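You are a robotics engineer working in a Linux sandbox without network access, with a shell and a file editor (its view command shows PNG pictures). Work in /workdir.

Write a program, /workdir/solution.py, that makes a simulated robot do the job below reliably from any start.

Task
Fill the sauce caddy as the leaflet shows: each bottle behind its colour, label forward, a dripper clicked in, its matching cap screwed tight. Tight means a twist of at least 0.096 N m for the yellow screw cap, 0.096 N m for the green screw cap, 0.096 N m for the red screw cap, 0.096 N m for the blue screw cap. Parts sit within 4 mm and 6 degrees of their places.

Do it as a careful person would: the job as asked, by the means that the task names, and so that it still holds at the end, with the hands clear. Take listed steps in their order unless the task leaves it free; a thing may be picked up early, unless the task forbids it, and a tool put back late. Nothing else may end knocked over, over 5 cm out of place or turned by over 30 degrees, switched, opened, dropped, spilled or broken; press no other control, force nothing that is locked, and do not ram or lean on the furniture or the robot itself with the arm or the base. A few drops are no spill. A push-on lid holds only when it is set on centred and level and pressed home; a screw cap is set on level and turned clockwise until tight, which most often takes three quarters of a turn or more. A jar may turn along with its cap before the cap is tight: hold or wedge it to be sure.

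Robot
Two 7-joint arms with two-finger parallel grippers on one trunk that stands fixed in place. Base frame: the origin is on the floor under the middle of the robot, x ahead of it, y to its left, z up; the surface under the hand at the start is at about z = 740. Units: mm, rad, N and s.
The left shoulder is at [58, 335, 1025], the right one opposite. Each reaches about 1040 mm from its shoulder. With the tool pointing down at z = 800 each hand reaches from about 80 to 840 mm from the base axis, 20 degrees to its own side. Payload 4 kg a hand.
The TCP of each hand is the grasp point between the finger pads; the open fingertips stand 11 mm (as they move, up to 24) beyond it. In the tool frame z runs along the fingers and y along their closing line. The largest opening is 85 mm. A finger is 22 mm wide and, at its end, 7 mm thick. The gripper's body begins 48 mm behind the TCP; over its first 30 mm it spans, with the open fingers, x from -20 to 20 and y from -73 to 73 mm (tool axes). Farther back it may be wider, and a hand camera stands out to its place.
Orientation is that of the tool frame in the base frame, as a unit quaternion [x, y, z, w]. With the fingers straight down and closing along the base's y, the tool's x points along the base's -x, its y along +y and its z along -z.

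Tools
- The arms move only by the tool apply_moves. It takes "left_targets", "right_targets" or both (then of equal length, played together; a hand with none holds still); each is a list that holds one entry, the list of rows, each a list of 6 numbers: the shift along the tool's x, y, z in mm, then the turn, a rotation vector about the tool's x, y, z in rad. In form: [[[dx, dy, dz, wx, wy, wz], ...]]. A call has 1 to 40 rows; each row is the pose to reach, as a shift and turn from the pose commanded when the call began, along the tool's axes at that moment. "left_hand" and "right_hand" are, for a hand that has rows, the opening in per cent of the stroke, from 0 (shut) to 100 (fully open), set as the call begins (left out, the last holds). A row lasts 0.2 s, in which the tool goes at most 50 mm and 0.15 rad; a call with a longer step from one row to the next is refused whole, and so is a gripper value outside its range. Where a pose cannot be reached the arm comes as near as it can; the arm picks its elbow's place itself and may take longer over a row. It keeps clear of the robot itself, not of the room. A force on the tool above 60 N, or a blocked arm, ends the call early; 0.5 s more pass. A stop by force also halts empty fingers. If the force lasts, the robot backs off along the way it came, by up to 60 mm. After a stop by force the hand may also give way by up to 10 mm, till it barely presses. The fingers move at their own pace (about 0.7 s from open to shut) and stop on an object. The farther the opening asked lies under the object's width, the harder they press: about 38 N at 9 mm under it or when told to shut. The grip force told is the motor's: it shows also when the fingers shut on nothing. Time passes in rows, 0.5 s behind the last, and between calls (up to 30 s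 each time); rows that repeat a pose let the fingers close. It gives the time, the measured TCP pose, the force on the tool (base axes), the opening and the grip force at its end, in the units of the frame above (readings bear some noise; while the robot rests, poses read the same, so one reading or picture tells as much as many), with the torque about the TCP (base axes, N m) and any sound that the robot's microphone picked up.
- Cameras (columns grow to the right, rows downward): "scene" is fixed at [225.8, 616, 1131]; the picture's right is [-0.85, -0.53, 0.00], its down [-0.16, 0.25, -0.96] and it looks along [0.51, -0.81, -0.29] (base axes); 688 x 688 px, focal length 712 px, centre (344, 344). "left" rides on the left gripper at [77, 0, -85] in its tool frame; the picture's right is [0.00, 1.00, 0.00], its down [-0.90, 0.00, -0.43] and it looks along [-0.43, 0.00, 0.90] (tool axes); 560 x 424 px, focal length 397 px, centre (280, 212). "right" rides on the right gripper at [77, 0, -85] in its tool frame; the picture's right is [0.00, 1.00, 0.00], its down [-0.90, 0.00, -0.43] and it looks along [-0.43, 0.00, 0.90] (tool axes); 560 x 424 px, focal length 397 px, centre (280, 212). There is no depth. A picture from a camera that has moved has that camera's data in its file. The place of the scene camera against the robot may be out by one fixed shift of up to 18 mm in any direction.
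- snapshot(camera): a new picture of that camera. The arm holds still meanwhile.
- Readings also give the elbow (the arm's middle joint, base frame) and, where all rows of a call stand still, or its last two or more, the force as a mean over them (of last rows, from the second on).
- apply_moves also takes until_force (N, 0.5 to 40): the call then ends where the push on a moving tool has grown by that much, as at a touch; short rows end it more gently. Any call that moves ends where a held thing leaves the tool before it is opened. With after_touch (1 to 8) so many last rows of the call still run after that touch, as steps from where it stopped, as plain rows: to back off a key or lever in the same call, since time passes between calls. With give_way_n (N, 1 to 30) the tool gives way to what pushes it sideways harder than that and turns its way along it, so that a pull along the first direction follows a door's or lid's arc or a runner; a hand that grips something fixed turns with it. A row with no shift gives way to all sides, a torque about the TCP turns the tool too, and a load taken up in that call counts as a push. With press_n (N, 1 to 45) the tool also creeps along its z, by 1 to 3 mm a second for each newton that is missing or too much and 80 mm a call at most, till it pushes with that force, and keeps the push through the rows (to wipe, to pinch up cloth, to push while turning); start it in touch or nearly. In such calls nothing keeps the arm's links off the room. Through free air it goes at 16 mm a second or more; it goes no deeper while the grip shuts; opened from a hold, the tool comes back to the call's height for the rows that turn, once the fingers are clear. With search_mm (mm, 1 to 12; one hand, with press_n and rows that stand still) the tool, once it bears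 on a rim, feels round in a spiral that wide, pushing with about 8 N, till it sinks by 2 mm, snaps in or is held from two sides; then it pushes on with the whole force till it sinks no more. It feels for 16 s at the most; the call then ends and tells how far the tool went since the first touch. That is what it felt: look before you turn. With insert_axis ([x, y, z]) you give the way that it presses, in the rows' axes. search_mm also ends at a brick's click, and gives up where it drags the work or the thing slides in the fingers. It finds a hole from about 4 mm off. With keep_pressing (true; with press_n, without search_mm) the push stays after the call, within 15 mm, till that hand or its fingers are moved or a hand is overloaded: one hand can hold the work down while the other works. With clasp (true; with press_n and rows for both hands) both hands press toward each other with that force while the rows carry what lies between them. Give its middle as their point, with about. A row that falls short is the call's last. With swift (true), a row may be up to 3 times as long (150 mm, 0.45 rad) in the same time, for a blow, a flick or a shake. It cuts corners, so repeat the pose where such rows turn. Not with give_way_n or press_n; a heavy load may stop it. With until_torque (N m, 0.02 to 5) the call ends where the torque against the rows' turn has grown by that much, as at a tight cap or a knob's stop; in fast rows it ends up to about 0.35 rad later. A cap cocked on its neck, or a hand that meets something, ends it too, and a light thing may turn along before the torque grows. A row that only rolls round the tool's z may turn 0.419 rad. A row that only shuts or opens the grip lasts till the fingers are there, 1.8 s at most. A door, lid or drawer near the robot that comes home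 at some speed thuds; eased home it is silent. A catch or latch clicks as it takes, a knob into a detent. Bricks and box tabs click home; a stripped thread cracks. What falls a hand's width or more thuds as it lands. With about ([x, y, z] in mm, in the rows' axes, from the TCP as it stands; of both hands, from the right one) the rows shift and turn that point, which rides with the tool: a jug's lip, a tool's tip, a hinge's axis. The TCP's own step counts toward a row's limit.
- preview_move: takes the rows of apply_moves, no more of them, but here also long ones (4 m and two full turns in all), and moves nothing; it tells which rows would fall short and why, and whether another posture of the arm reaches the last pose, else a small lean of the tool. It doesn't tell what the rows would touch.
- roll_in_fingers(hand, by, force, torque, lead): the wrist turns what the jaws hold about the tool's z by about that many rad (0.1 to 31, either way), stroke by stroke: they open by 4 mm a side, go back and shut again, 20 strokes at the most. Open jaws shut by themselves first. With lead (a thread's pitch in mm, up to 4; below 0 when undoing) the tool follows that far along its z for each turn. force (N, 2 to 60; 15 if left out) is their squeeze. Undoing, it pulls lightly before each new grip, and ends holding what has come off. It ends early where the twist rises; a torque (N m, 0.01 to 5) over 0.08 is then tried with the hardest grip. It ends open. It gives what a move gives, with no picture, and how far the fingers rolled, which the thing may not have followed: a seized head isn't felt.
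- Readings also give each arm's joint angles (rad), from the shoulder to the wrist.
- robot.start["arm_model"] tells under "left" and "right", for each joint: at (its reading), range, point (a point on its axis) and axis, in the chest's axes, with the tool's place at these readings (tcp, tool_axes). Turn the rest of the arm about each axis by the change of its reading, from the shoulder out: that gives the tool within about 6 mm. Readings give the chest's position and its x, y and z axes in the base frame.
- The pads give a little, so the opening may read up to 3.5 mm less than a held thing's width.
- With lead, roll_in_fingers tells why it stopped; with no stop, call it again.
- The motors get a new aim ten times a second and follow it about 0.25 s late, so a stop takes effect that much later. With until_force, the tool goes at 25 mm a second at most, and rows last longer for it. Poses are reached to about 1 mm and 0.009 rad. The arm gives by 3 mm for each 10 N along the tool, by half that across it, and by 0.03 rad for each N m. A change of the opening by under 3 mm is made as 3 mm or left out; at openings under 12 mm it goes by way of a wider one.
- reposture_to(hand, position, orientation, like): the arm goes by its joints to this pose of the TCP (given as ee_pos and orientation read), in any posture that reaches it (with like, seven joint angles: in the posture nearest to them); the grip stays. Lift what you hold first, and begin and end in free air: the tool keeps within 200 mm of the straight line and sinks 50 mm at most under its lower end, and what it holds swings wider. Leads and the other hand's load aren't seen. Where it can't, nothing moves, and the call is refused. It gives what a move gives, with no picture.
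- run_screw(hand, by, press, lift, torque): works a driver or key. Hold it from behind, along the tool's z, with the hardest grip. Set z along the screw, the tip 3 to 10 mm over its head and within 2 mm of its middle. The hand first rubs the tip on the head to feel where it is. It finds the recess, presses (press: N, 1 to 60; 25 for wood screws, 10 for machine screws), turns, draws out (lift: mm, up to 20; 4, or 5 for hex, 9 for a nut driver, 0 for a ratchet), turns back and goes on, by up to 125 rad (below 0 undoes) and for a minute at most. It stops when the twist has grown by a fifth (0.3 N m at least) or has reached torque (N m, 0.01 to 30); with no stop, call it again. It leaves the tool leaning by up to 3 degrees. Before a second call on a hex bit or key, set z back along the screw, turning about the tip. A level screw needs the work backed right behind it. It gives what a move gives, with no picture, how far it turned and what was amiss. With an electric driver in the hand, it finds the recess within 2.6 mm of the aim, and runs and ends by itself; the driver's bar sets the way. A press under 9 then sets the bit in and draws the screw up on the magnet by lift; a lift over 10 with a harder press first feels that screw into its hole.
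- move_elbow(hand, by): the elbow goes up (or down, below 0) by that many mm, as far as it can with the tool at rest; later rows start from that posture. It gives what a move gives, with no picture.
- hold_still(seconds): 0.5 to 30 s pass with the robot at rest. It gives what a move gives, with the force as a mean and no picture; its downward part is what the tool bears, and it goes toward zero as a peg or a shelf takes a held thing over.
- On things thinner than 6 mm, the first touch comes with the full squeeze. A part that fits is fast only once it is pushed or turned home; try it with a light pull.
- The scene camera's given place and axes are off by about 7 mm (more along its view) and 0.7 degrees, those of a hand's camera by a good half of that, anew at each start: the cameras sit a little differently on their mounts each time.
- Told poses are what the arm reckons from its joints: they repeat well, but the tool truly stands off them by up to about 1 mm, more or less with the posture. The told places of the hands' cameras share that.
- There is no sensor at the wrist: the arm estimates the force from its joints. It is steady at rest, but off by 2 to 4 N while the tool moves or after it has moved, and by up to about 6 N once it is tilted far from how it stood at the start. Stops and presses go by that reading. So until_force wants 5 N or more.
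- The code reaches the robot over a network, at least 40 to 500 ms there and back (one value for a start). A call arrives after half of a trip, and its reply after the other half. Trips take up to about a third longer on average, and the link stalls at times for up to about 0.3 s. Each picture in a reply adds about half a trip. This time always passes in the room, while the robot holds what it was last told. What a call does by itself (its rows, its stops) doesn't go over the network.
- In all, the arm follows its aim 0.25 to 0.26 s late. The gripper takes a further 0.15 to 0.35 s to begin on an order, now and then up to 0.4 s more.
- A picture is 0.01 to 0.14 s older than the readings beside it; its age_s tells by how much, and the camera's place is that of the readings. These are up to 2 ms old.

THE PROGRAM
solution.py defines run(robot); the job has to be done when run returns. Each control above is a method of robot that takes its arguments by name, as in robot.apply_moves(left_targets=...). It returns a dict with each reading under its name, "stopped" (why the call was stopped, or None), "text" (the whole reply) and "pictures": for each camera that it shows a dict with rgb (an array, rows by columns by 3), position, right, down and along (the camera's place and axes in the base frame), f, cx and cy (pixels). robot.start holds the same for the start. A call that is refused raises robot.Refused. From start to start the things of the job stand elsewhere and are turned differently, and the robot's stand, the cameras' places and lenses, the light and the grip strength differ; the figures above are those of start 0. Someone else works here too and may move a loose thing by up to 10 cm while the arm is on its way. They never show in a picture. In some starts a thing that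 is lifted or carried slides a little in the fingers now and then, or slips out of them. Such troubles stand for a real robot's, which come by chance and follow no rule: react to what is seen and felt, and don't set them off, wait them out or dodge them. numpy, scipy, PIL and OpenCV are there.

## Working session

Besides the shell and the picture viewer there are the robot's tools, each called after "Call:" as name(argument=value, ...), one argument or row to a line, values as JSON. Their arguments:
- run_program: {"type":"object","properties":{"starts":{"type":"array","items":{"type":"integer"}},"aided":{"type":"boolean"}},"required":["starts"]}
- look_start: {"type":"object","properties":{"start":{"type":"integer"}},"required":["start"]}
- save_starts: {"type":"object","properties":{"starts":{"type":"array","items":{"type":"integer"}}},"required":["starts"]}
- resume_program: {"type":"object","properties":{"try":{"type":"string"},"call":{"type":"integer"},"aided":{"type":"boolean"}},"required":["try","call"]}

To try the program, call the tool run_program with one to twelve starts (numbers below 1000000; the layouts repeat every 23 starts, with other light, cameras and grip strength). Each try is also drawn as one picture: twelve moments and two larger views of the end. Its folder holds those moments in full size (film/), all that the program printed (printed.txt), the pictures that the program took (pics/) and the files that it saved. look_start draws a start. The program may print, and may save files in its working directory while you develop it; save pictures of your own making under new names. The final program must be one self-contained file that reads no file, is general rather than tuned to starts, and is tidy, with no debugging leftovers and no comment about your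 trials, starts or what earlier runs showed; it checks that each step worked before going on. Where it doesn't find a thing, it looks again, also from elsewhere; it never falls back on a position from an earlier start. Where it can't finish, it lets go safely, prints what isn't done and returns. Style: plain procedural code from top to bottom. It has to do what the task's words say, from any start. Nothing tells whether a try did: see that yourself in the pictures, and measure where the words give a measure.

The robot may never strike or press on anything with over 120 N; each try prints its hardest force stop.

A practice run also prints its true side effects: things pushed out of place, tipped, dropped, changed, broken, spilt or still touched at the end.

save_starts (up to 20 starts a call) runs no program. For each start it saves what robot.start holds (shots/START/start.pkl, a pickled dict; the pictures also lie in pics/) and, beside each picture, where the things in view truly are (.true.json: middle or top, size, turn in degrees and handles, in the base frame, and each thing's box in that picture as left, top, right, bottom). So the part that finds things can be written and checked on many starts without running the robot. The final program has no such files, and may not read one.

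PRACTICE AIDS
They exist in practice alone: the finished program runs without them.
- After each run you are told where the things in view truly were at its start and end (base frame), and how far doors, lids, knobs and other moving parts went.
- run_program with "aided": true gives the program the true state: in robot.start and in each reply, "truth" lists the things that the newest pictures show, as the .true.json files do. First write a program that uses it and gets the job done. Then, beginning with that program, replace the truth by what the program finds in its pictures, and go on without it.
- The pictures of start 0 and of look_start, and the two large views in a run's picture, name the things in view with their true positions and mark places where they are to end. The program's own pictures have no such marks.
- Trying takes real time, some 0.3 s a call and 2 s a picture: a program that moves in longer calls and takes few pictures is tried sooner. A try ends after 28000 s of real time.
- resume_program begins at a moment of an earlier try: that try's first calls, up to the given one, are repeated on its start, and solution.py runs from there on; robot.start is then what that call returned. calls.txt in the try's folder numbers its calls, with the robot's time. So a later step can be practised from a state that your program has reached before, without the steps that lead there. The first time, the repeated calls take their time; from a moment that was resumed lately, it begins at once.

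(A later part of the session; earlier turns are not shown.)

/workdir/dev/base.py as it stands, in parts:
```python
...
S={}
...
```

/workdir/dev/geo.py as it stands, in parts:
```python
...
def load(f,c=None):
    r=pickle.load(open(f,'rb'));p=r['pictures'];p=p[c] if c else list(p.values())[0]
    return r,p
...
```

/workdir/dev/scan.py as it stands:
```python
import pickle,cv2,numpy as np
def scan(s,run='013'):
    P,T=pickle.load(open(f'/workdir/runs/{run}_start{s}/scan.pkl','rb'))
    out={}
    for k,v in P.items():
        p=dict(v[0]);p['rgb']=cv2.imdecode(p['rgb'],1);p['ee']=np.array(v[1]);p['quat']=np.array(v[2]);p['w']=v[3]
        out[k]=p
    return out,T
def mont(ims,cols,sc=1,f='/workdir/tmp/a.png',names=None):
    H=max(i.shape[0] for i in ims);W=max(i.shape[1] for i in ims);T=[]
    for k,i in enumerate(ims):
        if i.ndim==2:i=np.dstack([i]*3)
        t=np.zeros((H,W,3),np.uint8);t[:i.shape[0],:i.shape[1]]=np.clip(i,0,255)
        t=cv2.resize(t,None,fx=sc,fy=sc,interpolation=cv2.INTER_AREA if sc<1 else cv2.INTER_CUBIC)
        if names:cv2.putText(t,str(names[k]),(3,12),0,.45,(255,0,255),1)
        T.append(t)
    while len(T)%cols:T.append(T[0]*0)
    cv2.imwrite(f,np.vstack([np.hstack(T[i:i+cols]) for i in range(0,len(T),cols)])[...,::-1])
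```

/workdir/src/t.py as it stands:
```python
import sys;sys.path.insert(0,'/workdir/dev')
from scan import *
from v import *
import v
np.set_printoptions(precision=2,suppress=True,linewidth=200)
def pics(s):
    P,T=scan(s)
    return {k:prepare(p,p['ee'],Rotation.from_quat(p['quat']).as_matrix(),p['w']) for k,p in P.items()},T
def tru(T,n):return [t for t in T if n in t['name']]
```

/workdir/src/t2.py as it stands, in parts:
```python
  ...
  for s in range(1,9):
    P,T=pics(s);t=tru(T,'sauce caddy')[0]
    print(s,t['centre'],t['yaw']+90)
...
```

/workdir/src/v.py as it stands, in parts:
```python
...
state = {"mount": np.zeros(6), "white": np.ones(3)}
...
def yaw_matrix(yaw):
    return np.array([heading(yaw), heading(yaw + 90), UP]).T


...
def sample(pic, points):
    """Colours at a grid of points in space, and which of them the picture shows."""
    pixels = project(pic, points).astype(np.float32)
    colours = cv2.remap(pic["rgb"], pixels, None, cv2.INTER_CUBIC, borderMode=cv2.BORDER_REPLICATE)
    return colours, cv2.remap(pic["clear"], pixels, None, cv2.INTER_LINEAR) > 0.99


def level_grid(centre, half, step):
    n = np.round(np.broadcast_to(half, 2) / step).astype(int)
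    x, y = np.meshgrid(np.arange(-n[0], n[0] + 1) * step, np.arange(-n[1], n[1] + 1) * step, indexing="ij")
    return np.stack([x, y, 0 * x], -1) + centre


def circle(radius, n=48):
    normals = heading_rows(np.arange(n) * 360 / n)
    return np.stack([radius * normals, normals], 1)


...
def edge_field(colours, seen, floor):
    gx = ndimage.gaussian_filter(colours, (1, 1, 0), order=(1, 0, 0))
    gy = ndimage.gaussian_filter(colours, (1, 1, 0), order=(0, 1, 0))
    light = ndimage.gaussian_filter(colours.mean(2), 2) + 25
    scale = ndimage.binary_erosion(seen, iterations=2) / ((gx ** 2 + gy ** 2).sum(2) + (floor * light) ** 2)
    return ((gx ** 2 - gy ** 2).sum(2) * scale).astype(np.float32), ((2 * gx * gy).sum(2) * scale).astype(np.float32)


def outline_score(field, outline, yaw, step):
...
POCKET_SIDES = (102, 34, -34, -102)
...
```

View /workdir/tmp/a.png

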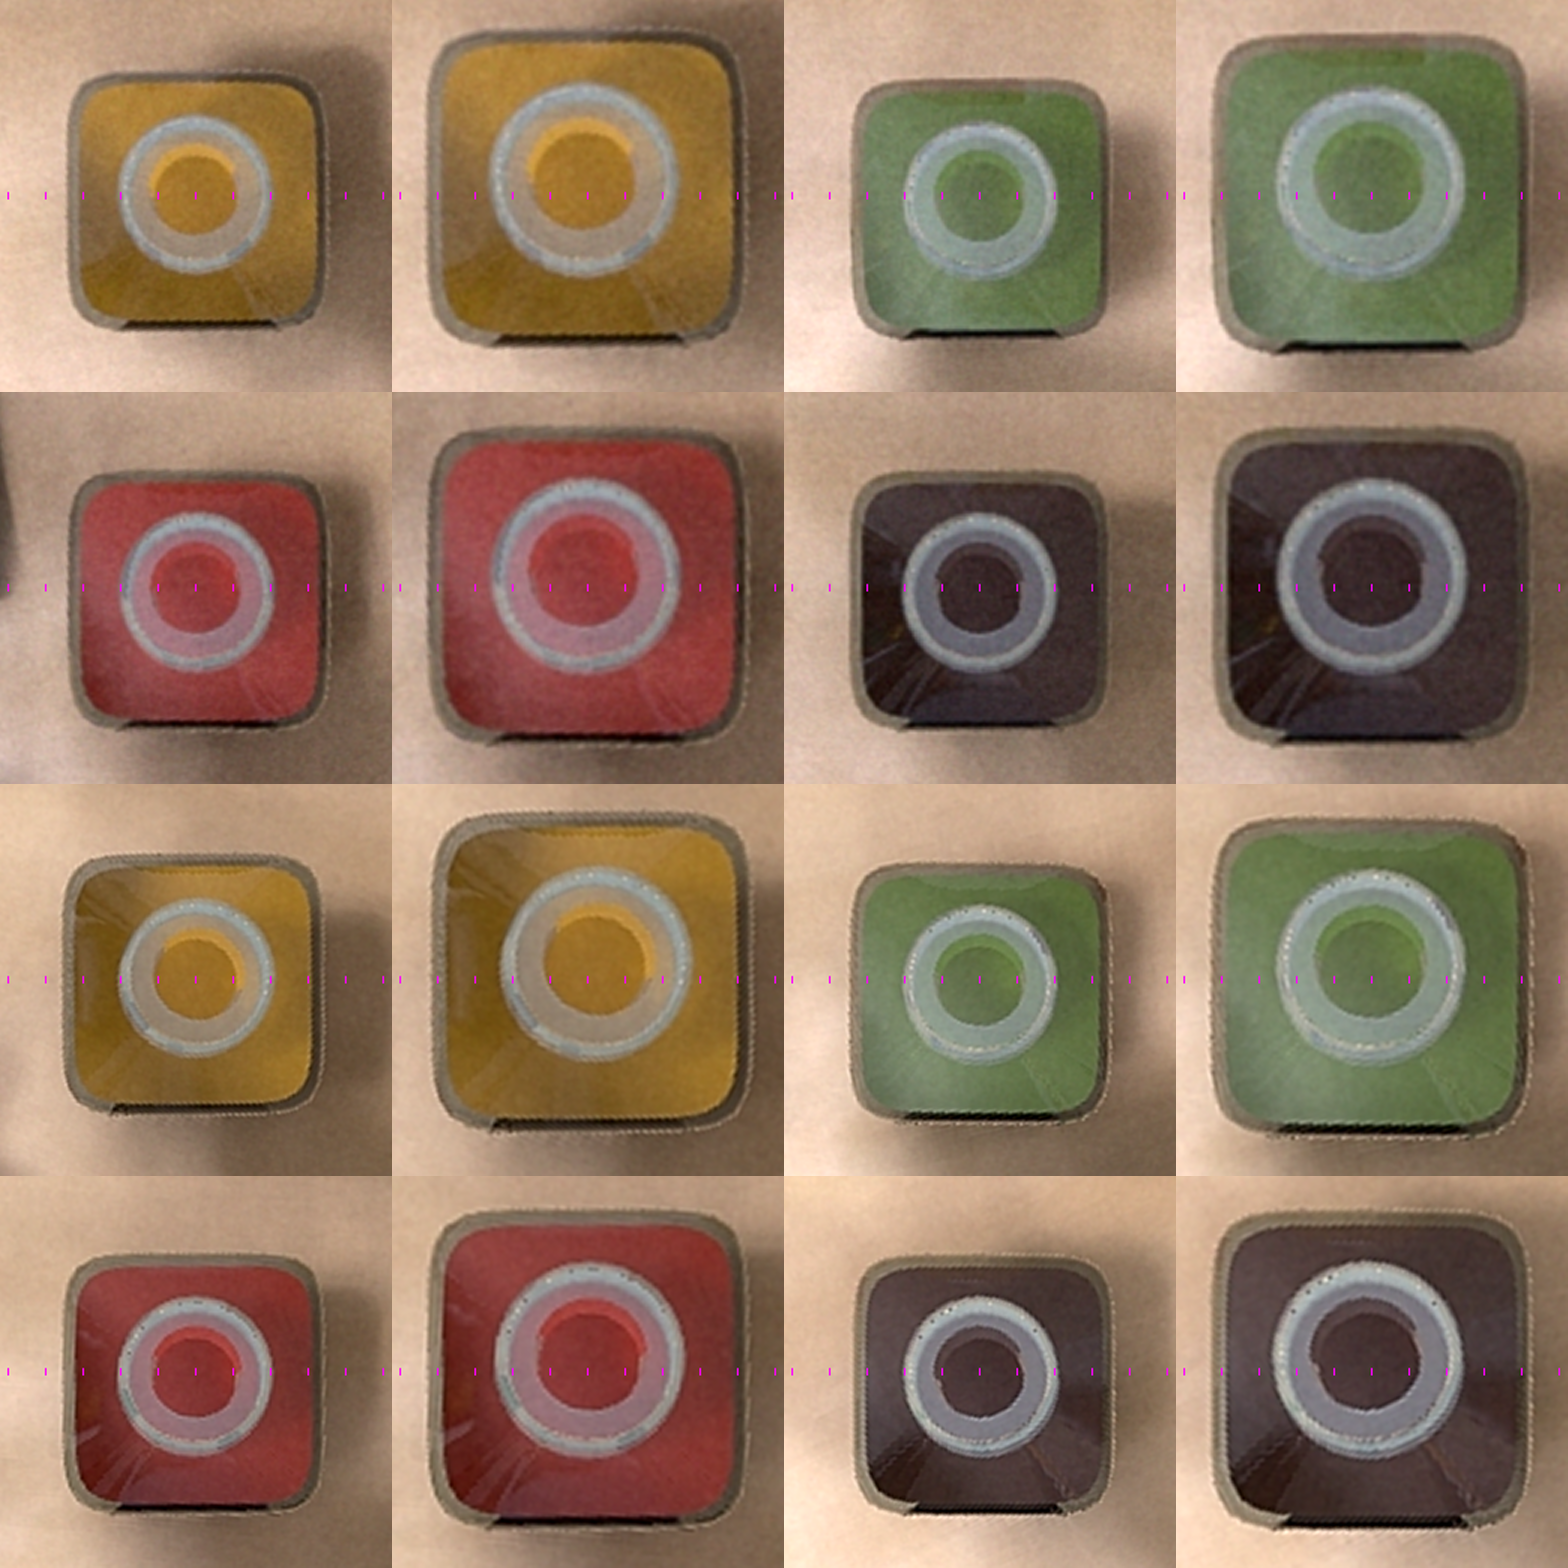

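```bash
cd /workdir/src; cat > t6.py <<'E'
from t import *
import pickle
M=pickle.load(open('M2.pkl','rb'))
ims=[]
for s in (1,3,6,8):
    P,T=pics(s);state['mount']=M[s][:6]
    for z,O in((854,np.concatenate([circle(6.1),circle(10.4)])),):
        g=level_grid(np.array([680,-240,z]),(170,190),1)
        for k in('V0','V1','V2'):
            col,seen=sample(P[k],g)
            sc=outline_score(edge_field(col,seen,.04),O,0,1)
            ims.append((col*seen[...,None])[::-1,::-1]*1.3)
            if k=='V0':S=[]
            S.append(sc*seen)
        ims.append(np.max(S,0)[::-1,::-1]*300)
mont(ims,4,1.05)
E
python t6.py
```

```text
(no output)
```

View /workdir/tmp/a.png

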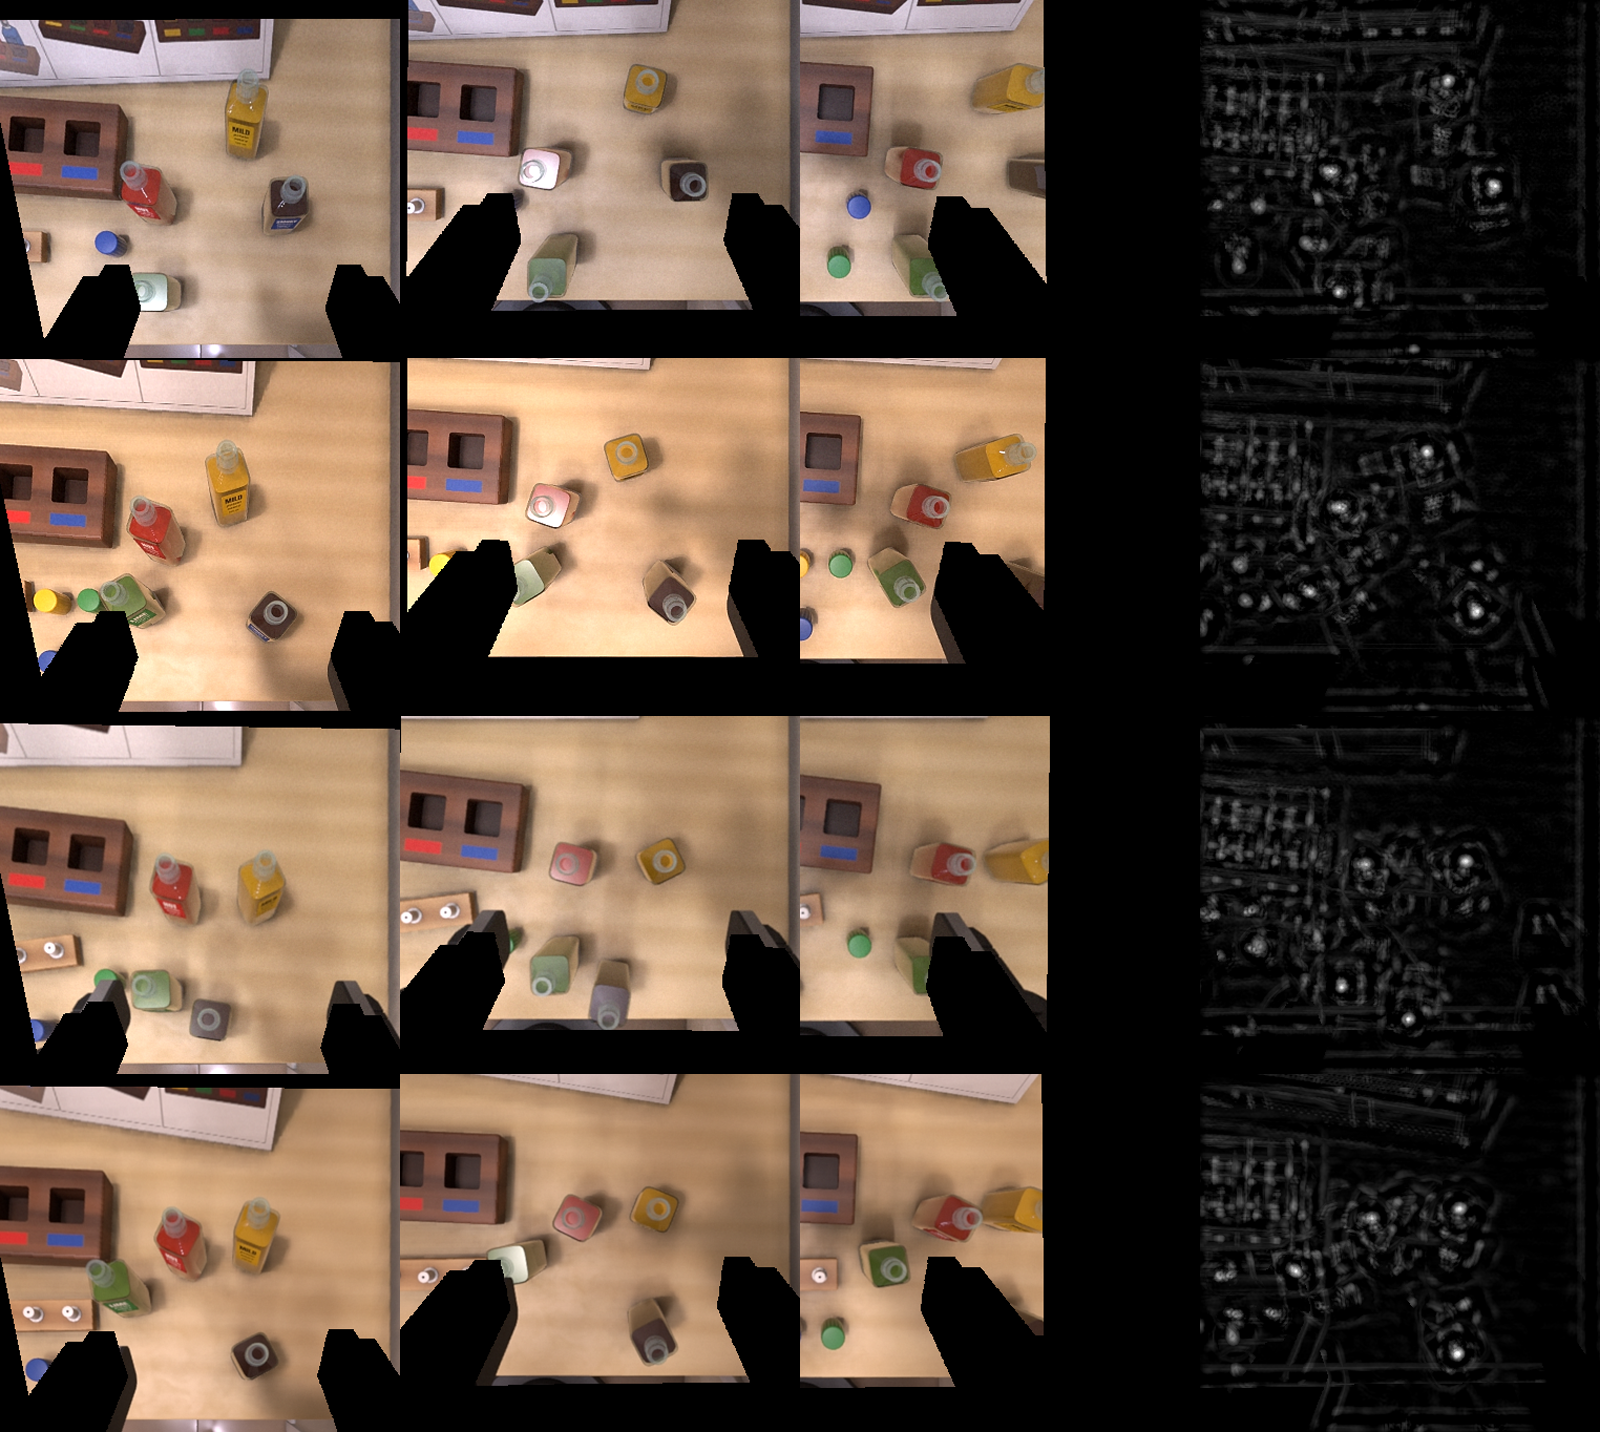

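```bash
cd /workdir/src; cat >> t.py <<'E'
import pickle
def cpics(s):
    state['mount']=pickle.load(open('/workdir/src/M2.pkl','rb'))[s][:6];return pics(s)
E
cat > t7.py <<'E'
from t import *
import matplotlib;matplotlib.use('Agg');import matplotlib.pyplot as plt
def ch(c):
    l=np.log(np.maximum(c,0)+12);return np.stack([l[...,0]-l[...,1],l[...,2]-(l[...,0]+l[...,1])/2,l.mean(-1)],-1)
f,A=plt.subplots(2,3,figsize=(16,10))
for s in range(1,9):
    P,T=cpics(s)
    tab=[]
    for k in('V0','V1','V2','V3'):
        col,seen=sample(P[k],level_grid(np.array([680,-150,740.]),(150,280),5));tab.append(np.median(ch(col[seen]),0))
    print(s,np.array(tab).ravel());w=np.mean(tab,0)
    for k,p in P.items():
      for t in T:
        n=t['name']
        if 'bottle' in n and(k==n or k in('V0','V1','V2')):pts=circle(15)[:,0]+np.r_[t['centre'][:2],826];a=0
        elif 'cap' in n and(k==n or k in('V1','V2','V3')):pts=circle(8)[:,0]+np.r_[t['centre'][:2],774];a=1
        elif 'white' in n and(k==n or k in('V2','V3')):pts=circle(4)[:,0]+np.r_[t['centre'][:2],772];a=1
        else:continue
        col,seen=sample(p,pts[None])
        if seen.mean()>.9:
            c=np.median(ch(col[0]),0)-w;cc=n.split('-')[0].split()[0].replace('white','k').replace('yellow','orange')
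            A[0,a].plot(c[0],c[1],'o' if k==n else '.',color=cc);A[1,a].plot(c[0],c[2],'o' if k==n else '.',color=cc)
    c=tru(T,'sauce caddy')[0]
    for k in('V2','C2','V3'):
      for y,cc in zip(POCKET_SIDES+(0,),('orange','g','r','b','k')):
        col,seen=sample(P[k],(circle(4)[:,0]+np.r_[c['centre'][:2],776]+yaw_matrix(c['yaw']+90)@[-34,y,0])[None])
        if seen.all():q=np.median(ch(col[0]),0)-w;A[0,2].plot(q[0],q[1],'.',color=cc);A[1,2].plot(q[0],q[2],'.',color=cc)
for a in A.ravel():a.grid()
plt.tight_layout();plt.savefig('/workdir/tmp/a.png',dpi=80)
E
python t7.py
```

```text
Traceback (most recent call last):
  File "/workdir/src/t7.py", line 2, in <module>
    import matplotlib;matplotlib.use('Agg');import matplotlib.pyplot as plt
    ^^^^^^^^^^^^^^^^^
ModuleNotFoundError: No module named 'matplotlib'
```

View /workdir/tmp/a.png

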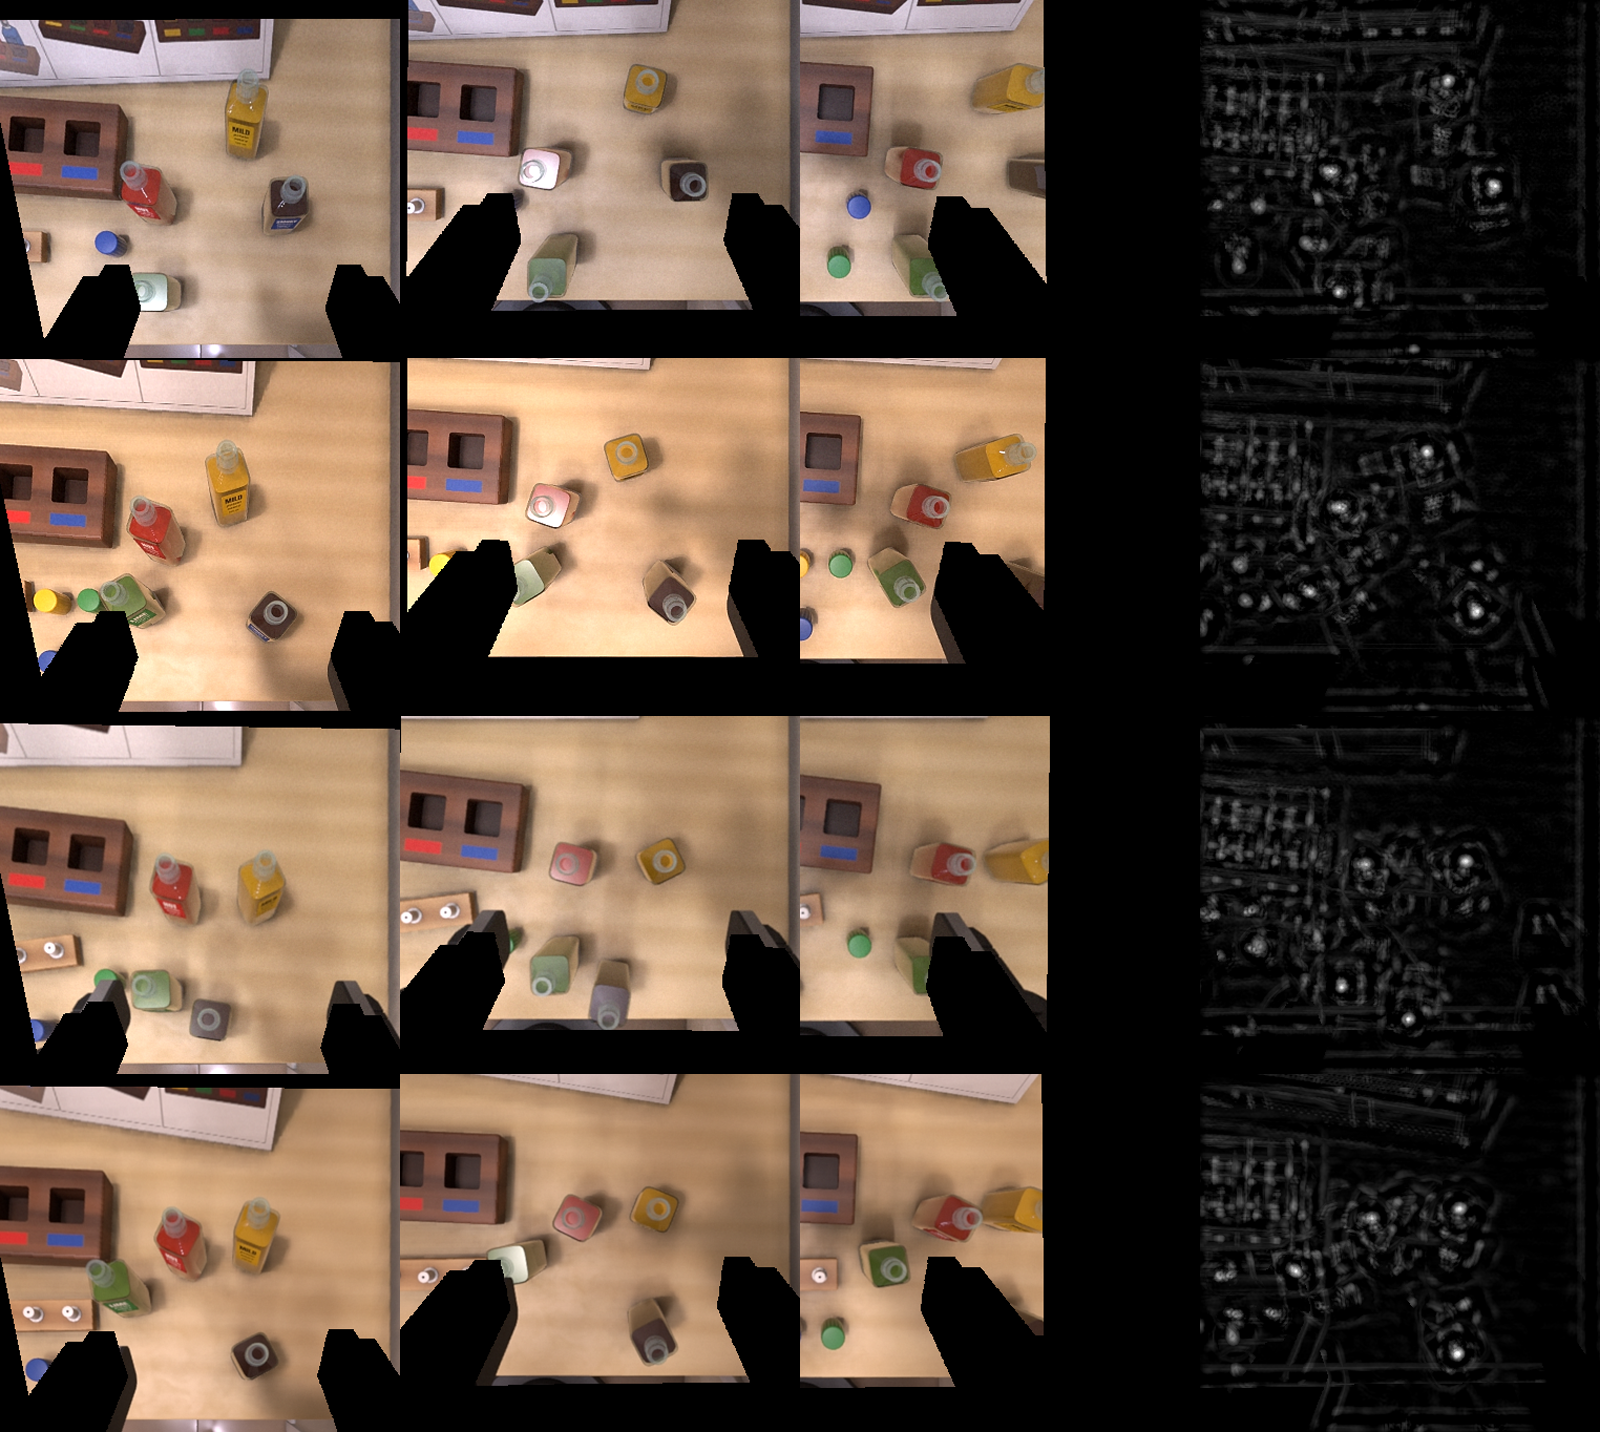

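```bash
cd /workdir/src; python - <<'E'
s=open('t7.py').read()
s=s.replace("import matplotlib;matplotlib.use('Agg');import matplotlib.pyplot as plt","""
COL=dict(orange=(230,160,0),green=(0,160,0),g=(0,160,0),red=(220,0,0),r=(220,0,0),blue=(0,0,230),b=(0,0,230),k=(0,0,0))
class Ax:
    def __init__(s):
        s.im=np.full((400,400,3),255,np.uint8);s.im[::50]=220;s.im[:,::50]=220;s.im[200]=120;s.im[:,200]=120
    def plot(s,x,y,m,color):cv2.circle(s.im,(int(200+x*100),int(200-y*100)),3 if m=='o' else 1,COL[color],1 if m=='o' else -1)
""").replace("f,A=plt.subplots(2,3,figsize=(16,10))","A=np.array([[Ax() for i in range(3)] for j in range(2)])")
s=s[:s.index("for a in A.ravel()")]+"mont([a.im for a in A.ravel()],3)"
open('t7.py','w').write(s)
E
python t7.py
```

```text
1 [ 0.16 -0.23  4.83  0.15 -0.2   4.82  0.16 -0.2   4.76  0.19 -0.21  4.53]
2 [ 0.18 -0.29  4.79  0.17 -0.26  4.79  0.17 -0.25  4.77  0.2  -0.26  4.45]
3 [ 0.23 -0.37  4.93  0.23 -0.34  4.97  0.23 -0.34  4.83  0.26 -0.34  4.56]
4 [ 0.16 -0.26  4.91  0.16 -0.24  4.94  0.16 -0.24  4.91  0.17 -0.24  4.72]
5 [ 0.18 -0.31  4.91  0.17 -0.29  4.78  0.18 -0.29  4.81  0.21 -0.29  4.54]
6 [ 0.19 -0.33  4.87  0.19 -0.3   4.82  0.19 -0.3   4.74  0.23 -0.31  4.49]
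7 [ 0.17 -0.34  4.91  0.17 -0.31  4.97  0.17 -0.31  4.81  0.19 -0.3   4.66]
8 [ 0.22 -0.36  4.81  0.22 -0.33  4.75  0.22 -0.32  4.75  0.25 -0.33  4.41]
```

View /workdir/tmp/a.png

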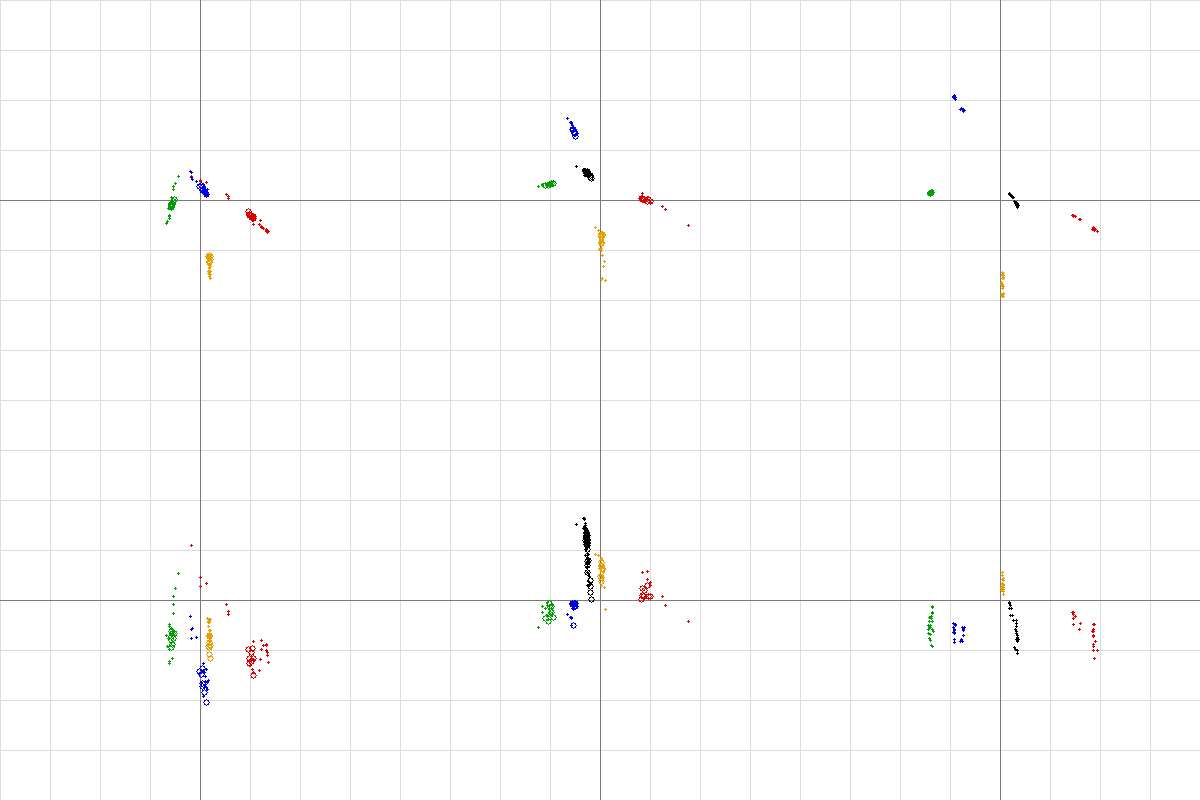

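```bash
cd /workdir; grep -hE "^turn|TRUE" runs/011_start0/printed.txt | cut -c1-190 | tail -40; echo; grep -hE "^turn|TRUE" runs/012_start0/printed.txt | cut -c1-190 | tail -30; sed -n '/^def run/,$p' runs/012_start0/solution.py; python - <<'E'
import pickle
r=pickle.load(open('shots/3/start.pkl','rb'))
print(r.keys());p=r['pictures']['right'];print({k:v for k,v in p.items() if k!='rgb'});print(r['chest position'],r['arm_model']['right']['point'][:2])
L=pickle.load(open('runs/012_start0/log.pkl','rb'));print(L[-3][4]['text'])
E
```

```text
     TRUE [([807.0, -65.0, 870.0], 31.0), ([808.0, -65.0, 808.0], -94.0), ([804.0, 37.0, 758.0], -92.0)]
turn -10 r [802.9 -64.9 893.9] err [-0.33 -0.4   1.1 ] [-0.42 -0.33  0.14] F [-1.1, -2.2, 3.8] T [0.04, -0.09, 0.11] w 28.8 37.8 t 344.9  
     TRUE [([807.0, -64.0, 870.0], 16.0), ([808.0, -65.0, 808.0], -94.0), ([804.0, 37.0, 758.0], -92.0)]
turn 50 r [804.7 -69.2 894.3] err [-0.58  0.93  0.4 ] [-0.47 -0.25 -0.02] F [0.4, 0.1, 0.3] T [0.01, -0.03, -0.14] w 38.4 0.1 t 348.9  
turn 35 r [803.8 -68.6 893.5] err [-0.42  0.38  0.7 ] [-0.15 -0.2  -0.04] F [1.8, -0.5, 2.3] T [-0.1, 0.08, -0.12] w 28.0 38.0 t 352.2  
     TRUE [([807.0, -65.0, 870.0], 1.0), ([808.0, -65.0, 808.0], -94.0), ([804.0, 37.0, 758.0], -92.0)]
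turn 20 r [803.3 -67.1 893.5] err [-0.2   0.49  0.8 ] [-0.2  -0.32  0.27] F [0.1, -0.3, 1.1] T [-0.09, -0.26, -0.25] w 28.0 38.4 t 353.4  
     TRUE [([807.0, -65.0, 870.0], -14.0), ([808.0, -65.0, 808.0], -94.0), ([804.0, 37.0, 758.0], -92.0)]
turn 5 r [803.1 -65.8 893.4] err [-0.06  0.26  0.8 ] [-0.4  -0.36  0.24] F [0.7, -1.5, 4.4] T [0.01, -0.03, -0.03] w 28.0 38.1 t 354.8  
     TRUE [([807.0, -64.0, 870.0], -29.0), ([808.0, -65.0, 808.0], -94.0), ([804.0, 37.0, 758.0], -92.0)]
turn -10 r [803.2 -65.  893.3] err [-0.03 -0.5   0.8 ] [-0.38 -0.59  0.29] F [1.4, -1.2, 2.9] T [-0.16, -0.17, -0.03] w 28.0 38.1 t 356.1  
     TRUE [([807.0, -64.0, 870.0], -43.0), ([808.0, -65.0, 808.0], -95.0), ([804.0, 37.0, 758.0], -92.0)]
turn 50 r [805.  -68.9 893. ] err [-0.28  1.23 -0.3 ] [-0.23 -0.02  0.11] F [0.2, -0.2, -1.0] T [0.07, -0.09, -0.17] w 38.1 0.0 t 361.2  
turn 35 r [805.3 -68.2 893. ] err [1.08 0.78 0.8 ] [-0.25 -0.7   0.63] F [5.4, -0.1, 1.9] T [-0.21, 0.11, 0.26] w 28.3 37.5 t 364.4  
     TRUE [([807.0, -66.0, 870.0], -47.0), ([808.0, -66.0, 808.0], -95.0), ([804.0, 37.0, 758.0], -92.0)]
turn 20 r [804.5 -67.  893.3] err [1.   0.59 1.2 ] [-0.06 -0.34  0.58] F [4.3, -0.2, -1.0] T [0.05, -0.11, 0.34] w 28.3 37.3 t 365.6  
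     TRUE [([806.0, -65.0, 870.0], -48.0), ([806.0, -66.0, 808.0], -95.0), ([803.0, 36.0, 758.0], -93.0)]
turn 5 r [802.9 -66.7 893.6] err [-0.26 -0.64  1.6 ] [-0.1  -0.24  0.73] F [-0.1, -1.6, 0.7] T [-0.02, -0.03, 0.34] w 28.8 37.7 t 366.9  
     TRUE [([807.0, -65.0, 870.0], -48.0), ([807.0, -65.0, 808.0], -95.0), ([803.0, 36.0, 758.0], -93.0)]
turn -10 r [805.  -66.1 893.7] err [ 1.77 -1.6   1.8 ] [-0.38 -0.44  0.65] F [2.3, 0.6, 1.4] T [-0.29, -0.11, 0.0] w 28.3 38.0 t 368.1  
     TRUE [([806.0, -65.0, 870.0], -47.0), ([806.0, -65.0, 808.0], -95.0), ([803.0, 36.0, 758.0], -93.0)]
turn 50 r [804.5 -68.2 894.2] err [-0.78  1.93  0.5 ] [-0.2  -0.24 -0.06] F [-0.3, 1.4, 0.2] T [-0.21, -0.12, -0.17] w 38.1 0.1 t 372.0  
turn 35 r [804.7 -68.1 893.6] err [0.48 0.88 1.  ] [-0.32 -0.56  0.36] F [4.6, 1.7, 1.7] T [-0.36, 0.14, 0.1] w 28.3 38.2 t 375.1  
     TRUE [([807.0, -66.0, 870.0], -48.0), ([807.0, -66.0, 808.0], -95.0), ([803.0, 36.0, 758.0], -93.0)]
turn 20 r [804.7 -66.9 893.9] err [1.2  0.69 1.4 ] [-0.38 -0.24  0.69] F [4.5, 0.2, 2.0] T [-0.11, 0.13, 0.31] w 28.3 37.7 t 376.4  
     TRUE [([806.0, -65.0, 870.0], -48.0), ([806.0, -66.0, 808.0], -95.0), ([803.0, 36.0, 758.0], -93.0)]
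turn 5 r [802.7 -66.8 894.1] err [-0.46 -0.74  1.7 ] [-0.4  -0.15  0.86] F [-1.1, -3.7, 2.4] T [0.06, -0.11, 0.46] w 28.8 38.0 t 377.6  
     TRUE [([806.0, -65.0, 870.0], -48.0), ([807.0, -65.0, 808.0], -95.0), ([803.0, 36.0, 758.0], -93.0)]
turn -10 r [804.7 -66.1 894.3] err [ 1.47 -1.6   2.  ] [-0.38 -0.08  0.4 ] F [2.2, -3.2, 3.2] T [0.02, 0.08, 0.36] w 28.3 37.7 t 378.9  
     TRUE [([806.0, -65.0, 870.0], -47.0), ([806.0, -65.0, 808.0], -95.0), ([803.0, 36.0, 758.0], -93.0)]
turn 50 r [804.1 -67.8 894.4] err [-1.18  2.33  0.1 ] [-0.18  0.12  0.16] F [0.4, 1.0, 1.6] T [-0.26, 0.18, -0.24] w 38.1 0.1 t 382.7  
turn 35 r [804.9 -68.  894.1] err [0.68 0.98 0.9 ] [-0.39 -0.47  0.48] F [3.7, 1.6, 1.3] T [-0.29, -0.02, -0.06] w 28.3 37.3 t 385.8  
     TRUE [([806.0, -66.0, 870.0], -48.0), ([807.0, -66.0, 808.0], -95.0), ([803.0, 36.0, 758.0], -93.0)]
turn 20 r [804.9 -67.1 894.5] err [1.4  0.49 1.4 ] [-0.02 -0.18  0.71] F [3.3, -0.6, 2.6] T [-0.12, 0.2, 0.44] w 28.3 37.5 t 387.1  
     TRUE [([805.0, -66.0, 870.0], -48.0), ([806.0, -66.0, 808.0], -95.0), ([803.0, 36.0, 758.0], -93.0)]
turn 5 r [802.8 -66.6 894.6] err [-0.36 -0.54  1.6 ] [-0.31 -0.4   0.65] F [-0.6, -3.0, 3.1] T [0.12, 0.01, 0.53] w 28.8 38.1 t 388.4  
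     TRUE [([806.0, -65.0, 870.0], -48.0), ([806.0, -66.0, 808.0], -95.0), ([803.0, 36.0, 758.0], -93.0)]
turn -10 r [804.3 -66.1 894.7] err [ 1.07 -1.6   1.8 ] [-0.61 -0.31  0.31] F [1.3, -1.8, 3.2] T [-0.12, -0.05, 0.26] w 28.3 37.9 t 389.7  
     TRUE [([805.0, -65.0, 870.0], -48.0), ([806.0, -66.0, 808.0], -95.0), ([803.0, 36.0, 758.0], -93.0)]
turn 50 r [804.8 -68.2 895.3] err [-0.48  1.93  0.6 ] [-0.11 -0.12  0.27] F [1.5, 2.3, 0.9] T [-0.29, 0.19, -0.1] w 38.1 0.0 t 393.5  

def run(robot):
    S['r']=robot.start
    h='right'
    go(robot,'left',[300,300,1250])
    flip(robot,h)
    c=robot.start['pictures']['scene']
    p=np.array([480,170,930.]);a=np.degrees(np.arctan2(*(p-c['position'])[1::-1]))
    travel(robot,h,p,ori(a+90,0));grip(robot,h,52);snap(robot,'scene','side')
    travel(robot,h,p,ori(a,0));snap(robot,'scene','front52');grip(robot,h,24);snap(robot,'scene','front24')
dict_keys(['stopped', 'text', 'clock', 'left_ee_pos', 'left_orientation', 'left_ft_force', 'left_ft_torque', 'left_gripper_width', 'left_finger_force', 'left_joint angles', 'left_elbow', 'right_ee_pos', 'right_orientation', 'right_ft_force', 'right_ft_torque', 'right_gripper_width', 'right_finger_force', 'right_joint angles', 'right_elbow', 'chest position', 'chest axes', 'pictures', 'arm_model'])
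{'position': array([ 414.3, -230.7, 1090.7]), 'right': array([-5.e-04,  1.e+00,  8.e-04]), 'down': array([9.025e-01, 2.000e-04, 4.307e-01]), 'along': array([ 0.4307,  0.001 , -0.9025]), 'f': 396.7, 'cx': 280.0, 'cy': 212.0, 'age_s': 0.048}
[-0.1, -0.0, 1024.8] [[60.0, -330.0, -128.4], [57.8, -334.9, 0.0]]
clock: 15.3
left_ee_pos: [300.3, 299.9, 1250.4]
left_orientation: [-0.001, 1.0, 0.001, 0.001]
left_ft_force: [-0.5, -1.3, -0.6]
left_ft_torque: [0.35, -0.34, -0.12]
left_gripper_width: 85.1
left_finger_force: 0.0
left_joint angles: [-1.377, 0.344, -2.105, 1.285, 0.328, 2.016, 2.531]
left_elbow: [71.9, 467.0, 1422.9]
right_ee_pos: [480.4, 170.1, 929.4]
right_orientation: [0.946, -0.325, 0.002, 0.0]
right_ft_force: [-1.3, 0.6, 1.1]
right_ft_torque: [-0.1, -0.4, 0.04]
right_gripper_width: 52.4
right_finger_force: 0.1
right_joint angles: [1.222, 1.15, 1.377, 0.766, -1.141, 1.74, -1.121]
right_elbow: [202.1, 30.1, 1191.0]
right joints allow a turn about the tool's z of: [1.92, -4.363]
chest position: [-0.1, -0.1, 1024.8]
chest axes: [[1.0, 0.0, 0.0], [0.0, 1.0, 0.0], [0.0, 0.0, 1.0]]
```

```bash
cd /workdir; grep -hiE "elbow" runs/013_start*/printed.txt | cut -c1-100 | sort | uniq -c | sort -rn | head -20; head -14 runs/013_start2/printed.txt | cut -c1-170; python - <<'E'
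import pickle,numpy as np
from scipy.spatial.transform import Rotation as Rot
for s in range(23):
    r=pickle.load(open(f'shots/{s}/start.pkl','rb'))
    p=np.array(r['right_ee_pos']);R=Rot.from_quat(r['right_orientation']).as_matrix()
    sh=np.array([58,-335,1025.]);w=p-309.5*R[:,2];a=(w-sh)/np.linalg.norm(w-sh);Z=np.array([0,0,1.])
    e=np.array(r['right_elbow'])-sh;e-=a*(e@a);up=Z-a*a[2];up/=np.linalg.norm(up)
    print(s,p,r['right_orientation'],r['right_joint angles'],round(np.degrees(np.arctan2(e@np.cross(up,a),e@up))),r['left_ee_pos'],r['chest position'])
E
```

```text
      1   elbow 35 -> 59 [142.9, -50.0, 1327.9]
      1   elbow 35 -> 58 [142.0, -52.0, 1330.1]
      1   elbow 30 -> 61 [147.0, -44.0, 1322.0]
      1   elbow 29 -> 59 [142.9, -48.9, 1327.0]
      1   elbow 26 -> 63 [118.0, -53.0, 1336.9]
      1   elbow 24 -> 63 [119.1, -50.1, 1334.0]
  elbow 35 -> 59 [142.9, -50.0, 1327.9]
0 [ 515.3 -171.9 1002.9] [0.001, 1.0, 0.0, 0.0] [-0.129, 0.564, -0.778, 1.401, 0.396, 1.337, 2.475] -26 [493.1, 229.3, 1019.4] [-0.1, -0.1, 1024.8]
1 [ 504.2 -203.3 1018. ] [0.0, 1.0, 0.0, 0.001] [-0.293, 0.555, -0.949, 1.44, 0.452, 1.375, 2.47] -31 [442.8, 122.7, 1045.6] [0.1, 0.1, 1024.8]
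2 [ 489.1 -238.1 1059.2] [0.001, 1.0, 0.0, 0.001] [-0.417, 0.48, -1.005, 1.417, 0.405, 1.459, 2.562] -30 [429.8, 163.3, 1053.4] [-0.1, -0.0, 1024.7]
3 [ 491.1 -231.6 1004.6] [0.0, 1.0, 0.0, 0.0] [-0.431, 0.565, -1.065, 1.534, 0.503, 1.339, 2.457] -34 [444.0, 122.6, 1082.6] [-0.1, -0.0, 1024.8]
4 [ 424.3 -177.8 1084.4] [0.0, 1.0, 0.001, 0.001] [-0.321, 0.337, -1.0, 1.487, 0.284, 1.47, 2.459] -22 [432.1, 156.8, 1067.3] [0.0, -0.0, 1024.8]
5 [ 481.5 -251.2  994.9] [0.0, 1.0, 0.001, -0.001] [-0.452, 0.504, -0.969, 1.599, 0.429, 1.267, 2.552] -28 [502.2, 205.1, 1052.5] [-0.2, 0.0, 1024.8]
6 [ 521.  -301.   992.8] [-0.001, 1.0, -0.001, -0.001] [-0.452, 0.541, -0.831, 1.494, 0.408, 1.29, 2.721] -27 [512.1, 181.8, 1048.2] [-0.1, -0.0, 1024.9]
7 [ 485.2 -245.2 1024. ] [0.001, 1.0, 0.0, 0.001] [-0.464, 0.511, -1.042, 1.52, 0.447, 1.365, 2.525] -31 [505.4, 200.6, 1019.3] [-0.1, 0.1, 1024.9]
8 [ 420.8 -185.9 1093.3] [0.0, 1.0, 0.001, 0.001] [-0.257, 0.272, -0.843, 1.484, 0.202, 1.473, 2.555] -16 [487.4, 240.6, 1068.1] [-0.0, 0.0, 1024.6]
9 [ 510.7 -184.7 1016. ] [0.0, 1.0, 0.0, 0.0] [-0.22, 0.571, -0.904, 1.401, 0.447, 1.382, 2.454] -30 [489.2, 236.6, 1052.8] [0.1, -0.1, 1024.8]
10 [ 411.6 -205.2 1091. ] [0.0, 1.0, 0.0, 0.001] [-0.56, 0.368, -1.269, 1.529, 0.351, 1.503, 2.428] -28 [513.0, 178.6, 1021.4] [-0.1, -0.0, 1024.8]
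11 [ 506.7 -196.7 1048. ] [0.0, 1.0, -0.001, 0.0] [-0.22, 0.511, -0.853, 1.353, 0.382, 1.447, 2.527] -27 [484.3, 246.9, 1011.4] [0.3, 0.1, 1024.9]
12 [ 503.6 -205.4 1002.6] [-0.001, 1.0, 0.0, 0.002] [-0.271, 0.541, -0.883, 1.482, 0.426, 1.316, 2.494] -28 [495.7, 223.4, 1024.6] [-0.2, -0.1, 1024.9]
13 [ 491.9 -231.8  993.3] [0.0, 1.0, 0.0, 0.0] [-0.414, 0.564, -1.023, 1.557, 0.492, 1.3, 2.466] -32 [505.7, 199.3, 1041.2] [0.0, 0.0, 1024.9]
14 [ 482.5 -249.8 1020.9] [0.0, 1.0, 0.0, 0.0] [-0.447, 0.478, -0.97, 1.538, 0.4, 1.337, 2.578] -28 [421.3, 184.1, 1075.9] [-0.1, 0.0, 1025.0]
15 [ 478.6 -258.4 1055. ] [0.001, 1.0, 0.001, 0.001] [-0.508, 0.459, -1.044, 1.473, 0.396, 1.435, 2.595] -29 [422.9, 180.8, 1090.8] [0.1, -0.1, 1024.9]
16 [ 427.7 -169.  1074.3] [0.0, 1.0, 0.001, 0.0] [-0.185, 0.312, -0.817, 1.497, 0.229, 1.429, 2.503] -17 [421.7, 183.8, 1074.5] [-0.1, 0.0, 1024.8]
17 [ 548.1 -304.3  989.3] [0.0, 1.0, 0.0, 0.0] [-0.389, 0.583, -0.75, 1.405, 0.4, 1.307, 2.759] -26 [523.5, 145.6, 998.9] [-0.1, -0.1, 1024.9]
18 [ 499.1 -215.1  990.6] [0.0, 1.0, 0.0, 0.0] [-0.347, 0.579, -0.986, 1.525, 0.492, 1.306, 2.445] -32 [503.6, 204.4, 994.3] [-0.1, -0.0, 1024.7]
19 [ 481.2 -253.  1050. ] [0.0, 1.0, 0.001, 0.0] [-0.476, 0.464, -1.016, 1.473, 0.393, 1.421, 2.592] -29 [518.1, 164.2, 1007.4] [0.1, 0.0, 1024.7]
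20 [ 417.2 -193.4 1075.2] [0.0, 1.0, 0.0, 0.0] [-0.311, 0.274, -0.88, 1.55, 0.211, 1.417, 2.557] -17 [425.0, 175.8, 1094.0] [0.0, 0.0, 1024.8]
21 [ 499.4 -214.2 1006.6] [0.0, 1.0, 0.0, 0.0] [-0.344, 0.564, -0.99, 1.489, 0.475, 1.346, 2.461] -32 [490.5, 233.6, 992.1] [-0.0, 0.0, 1024.8]
22 [ 423.1 -180.1 1067.5] [0.0, 1.0, 0.001, 0.001] [-0.229, 0.293, -0.824, 1.541, 0.216, 1.4, 2.529] -17 [417.9, 191.7, 1097.3] [-0.1, -0.1, 1024.8]
```

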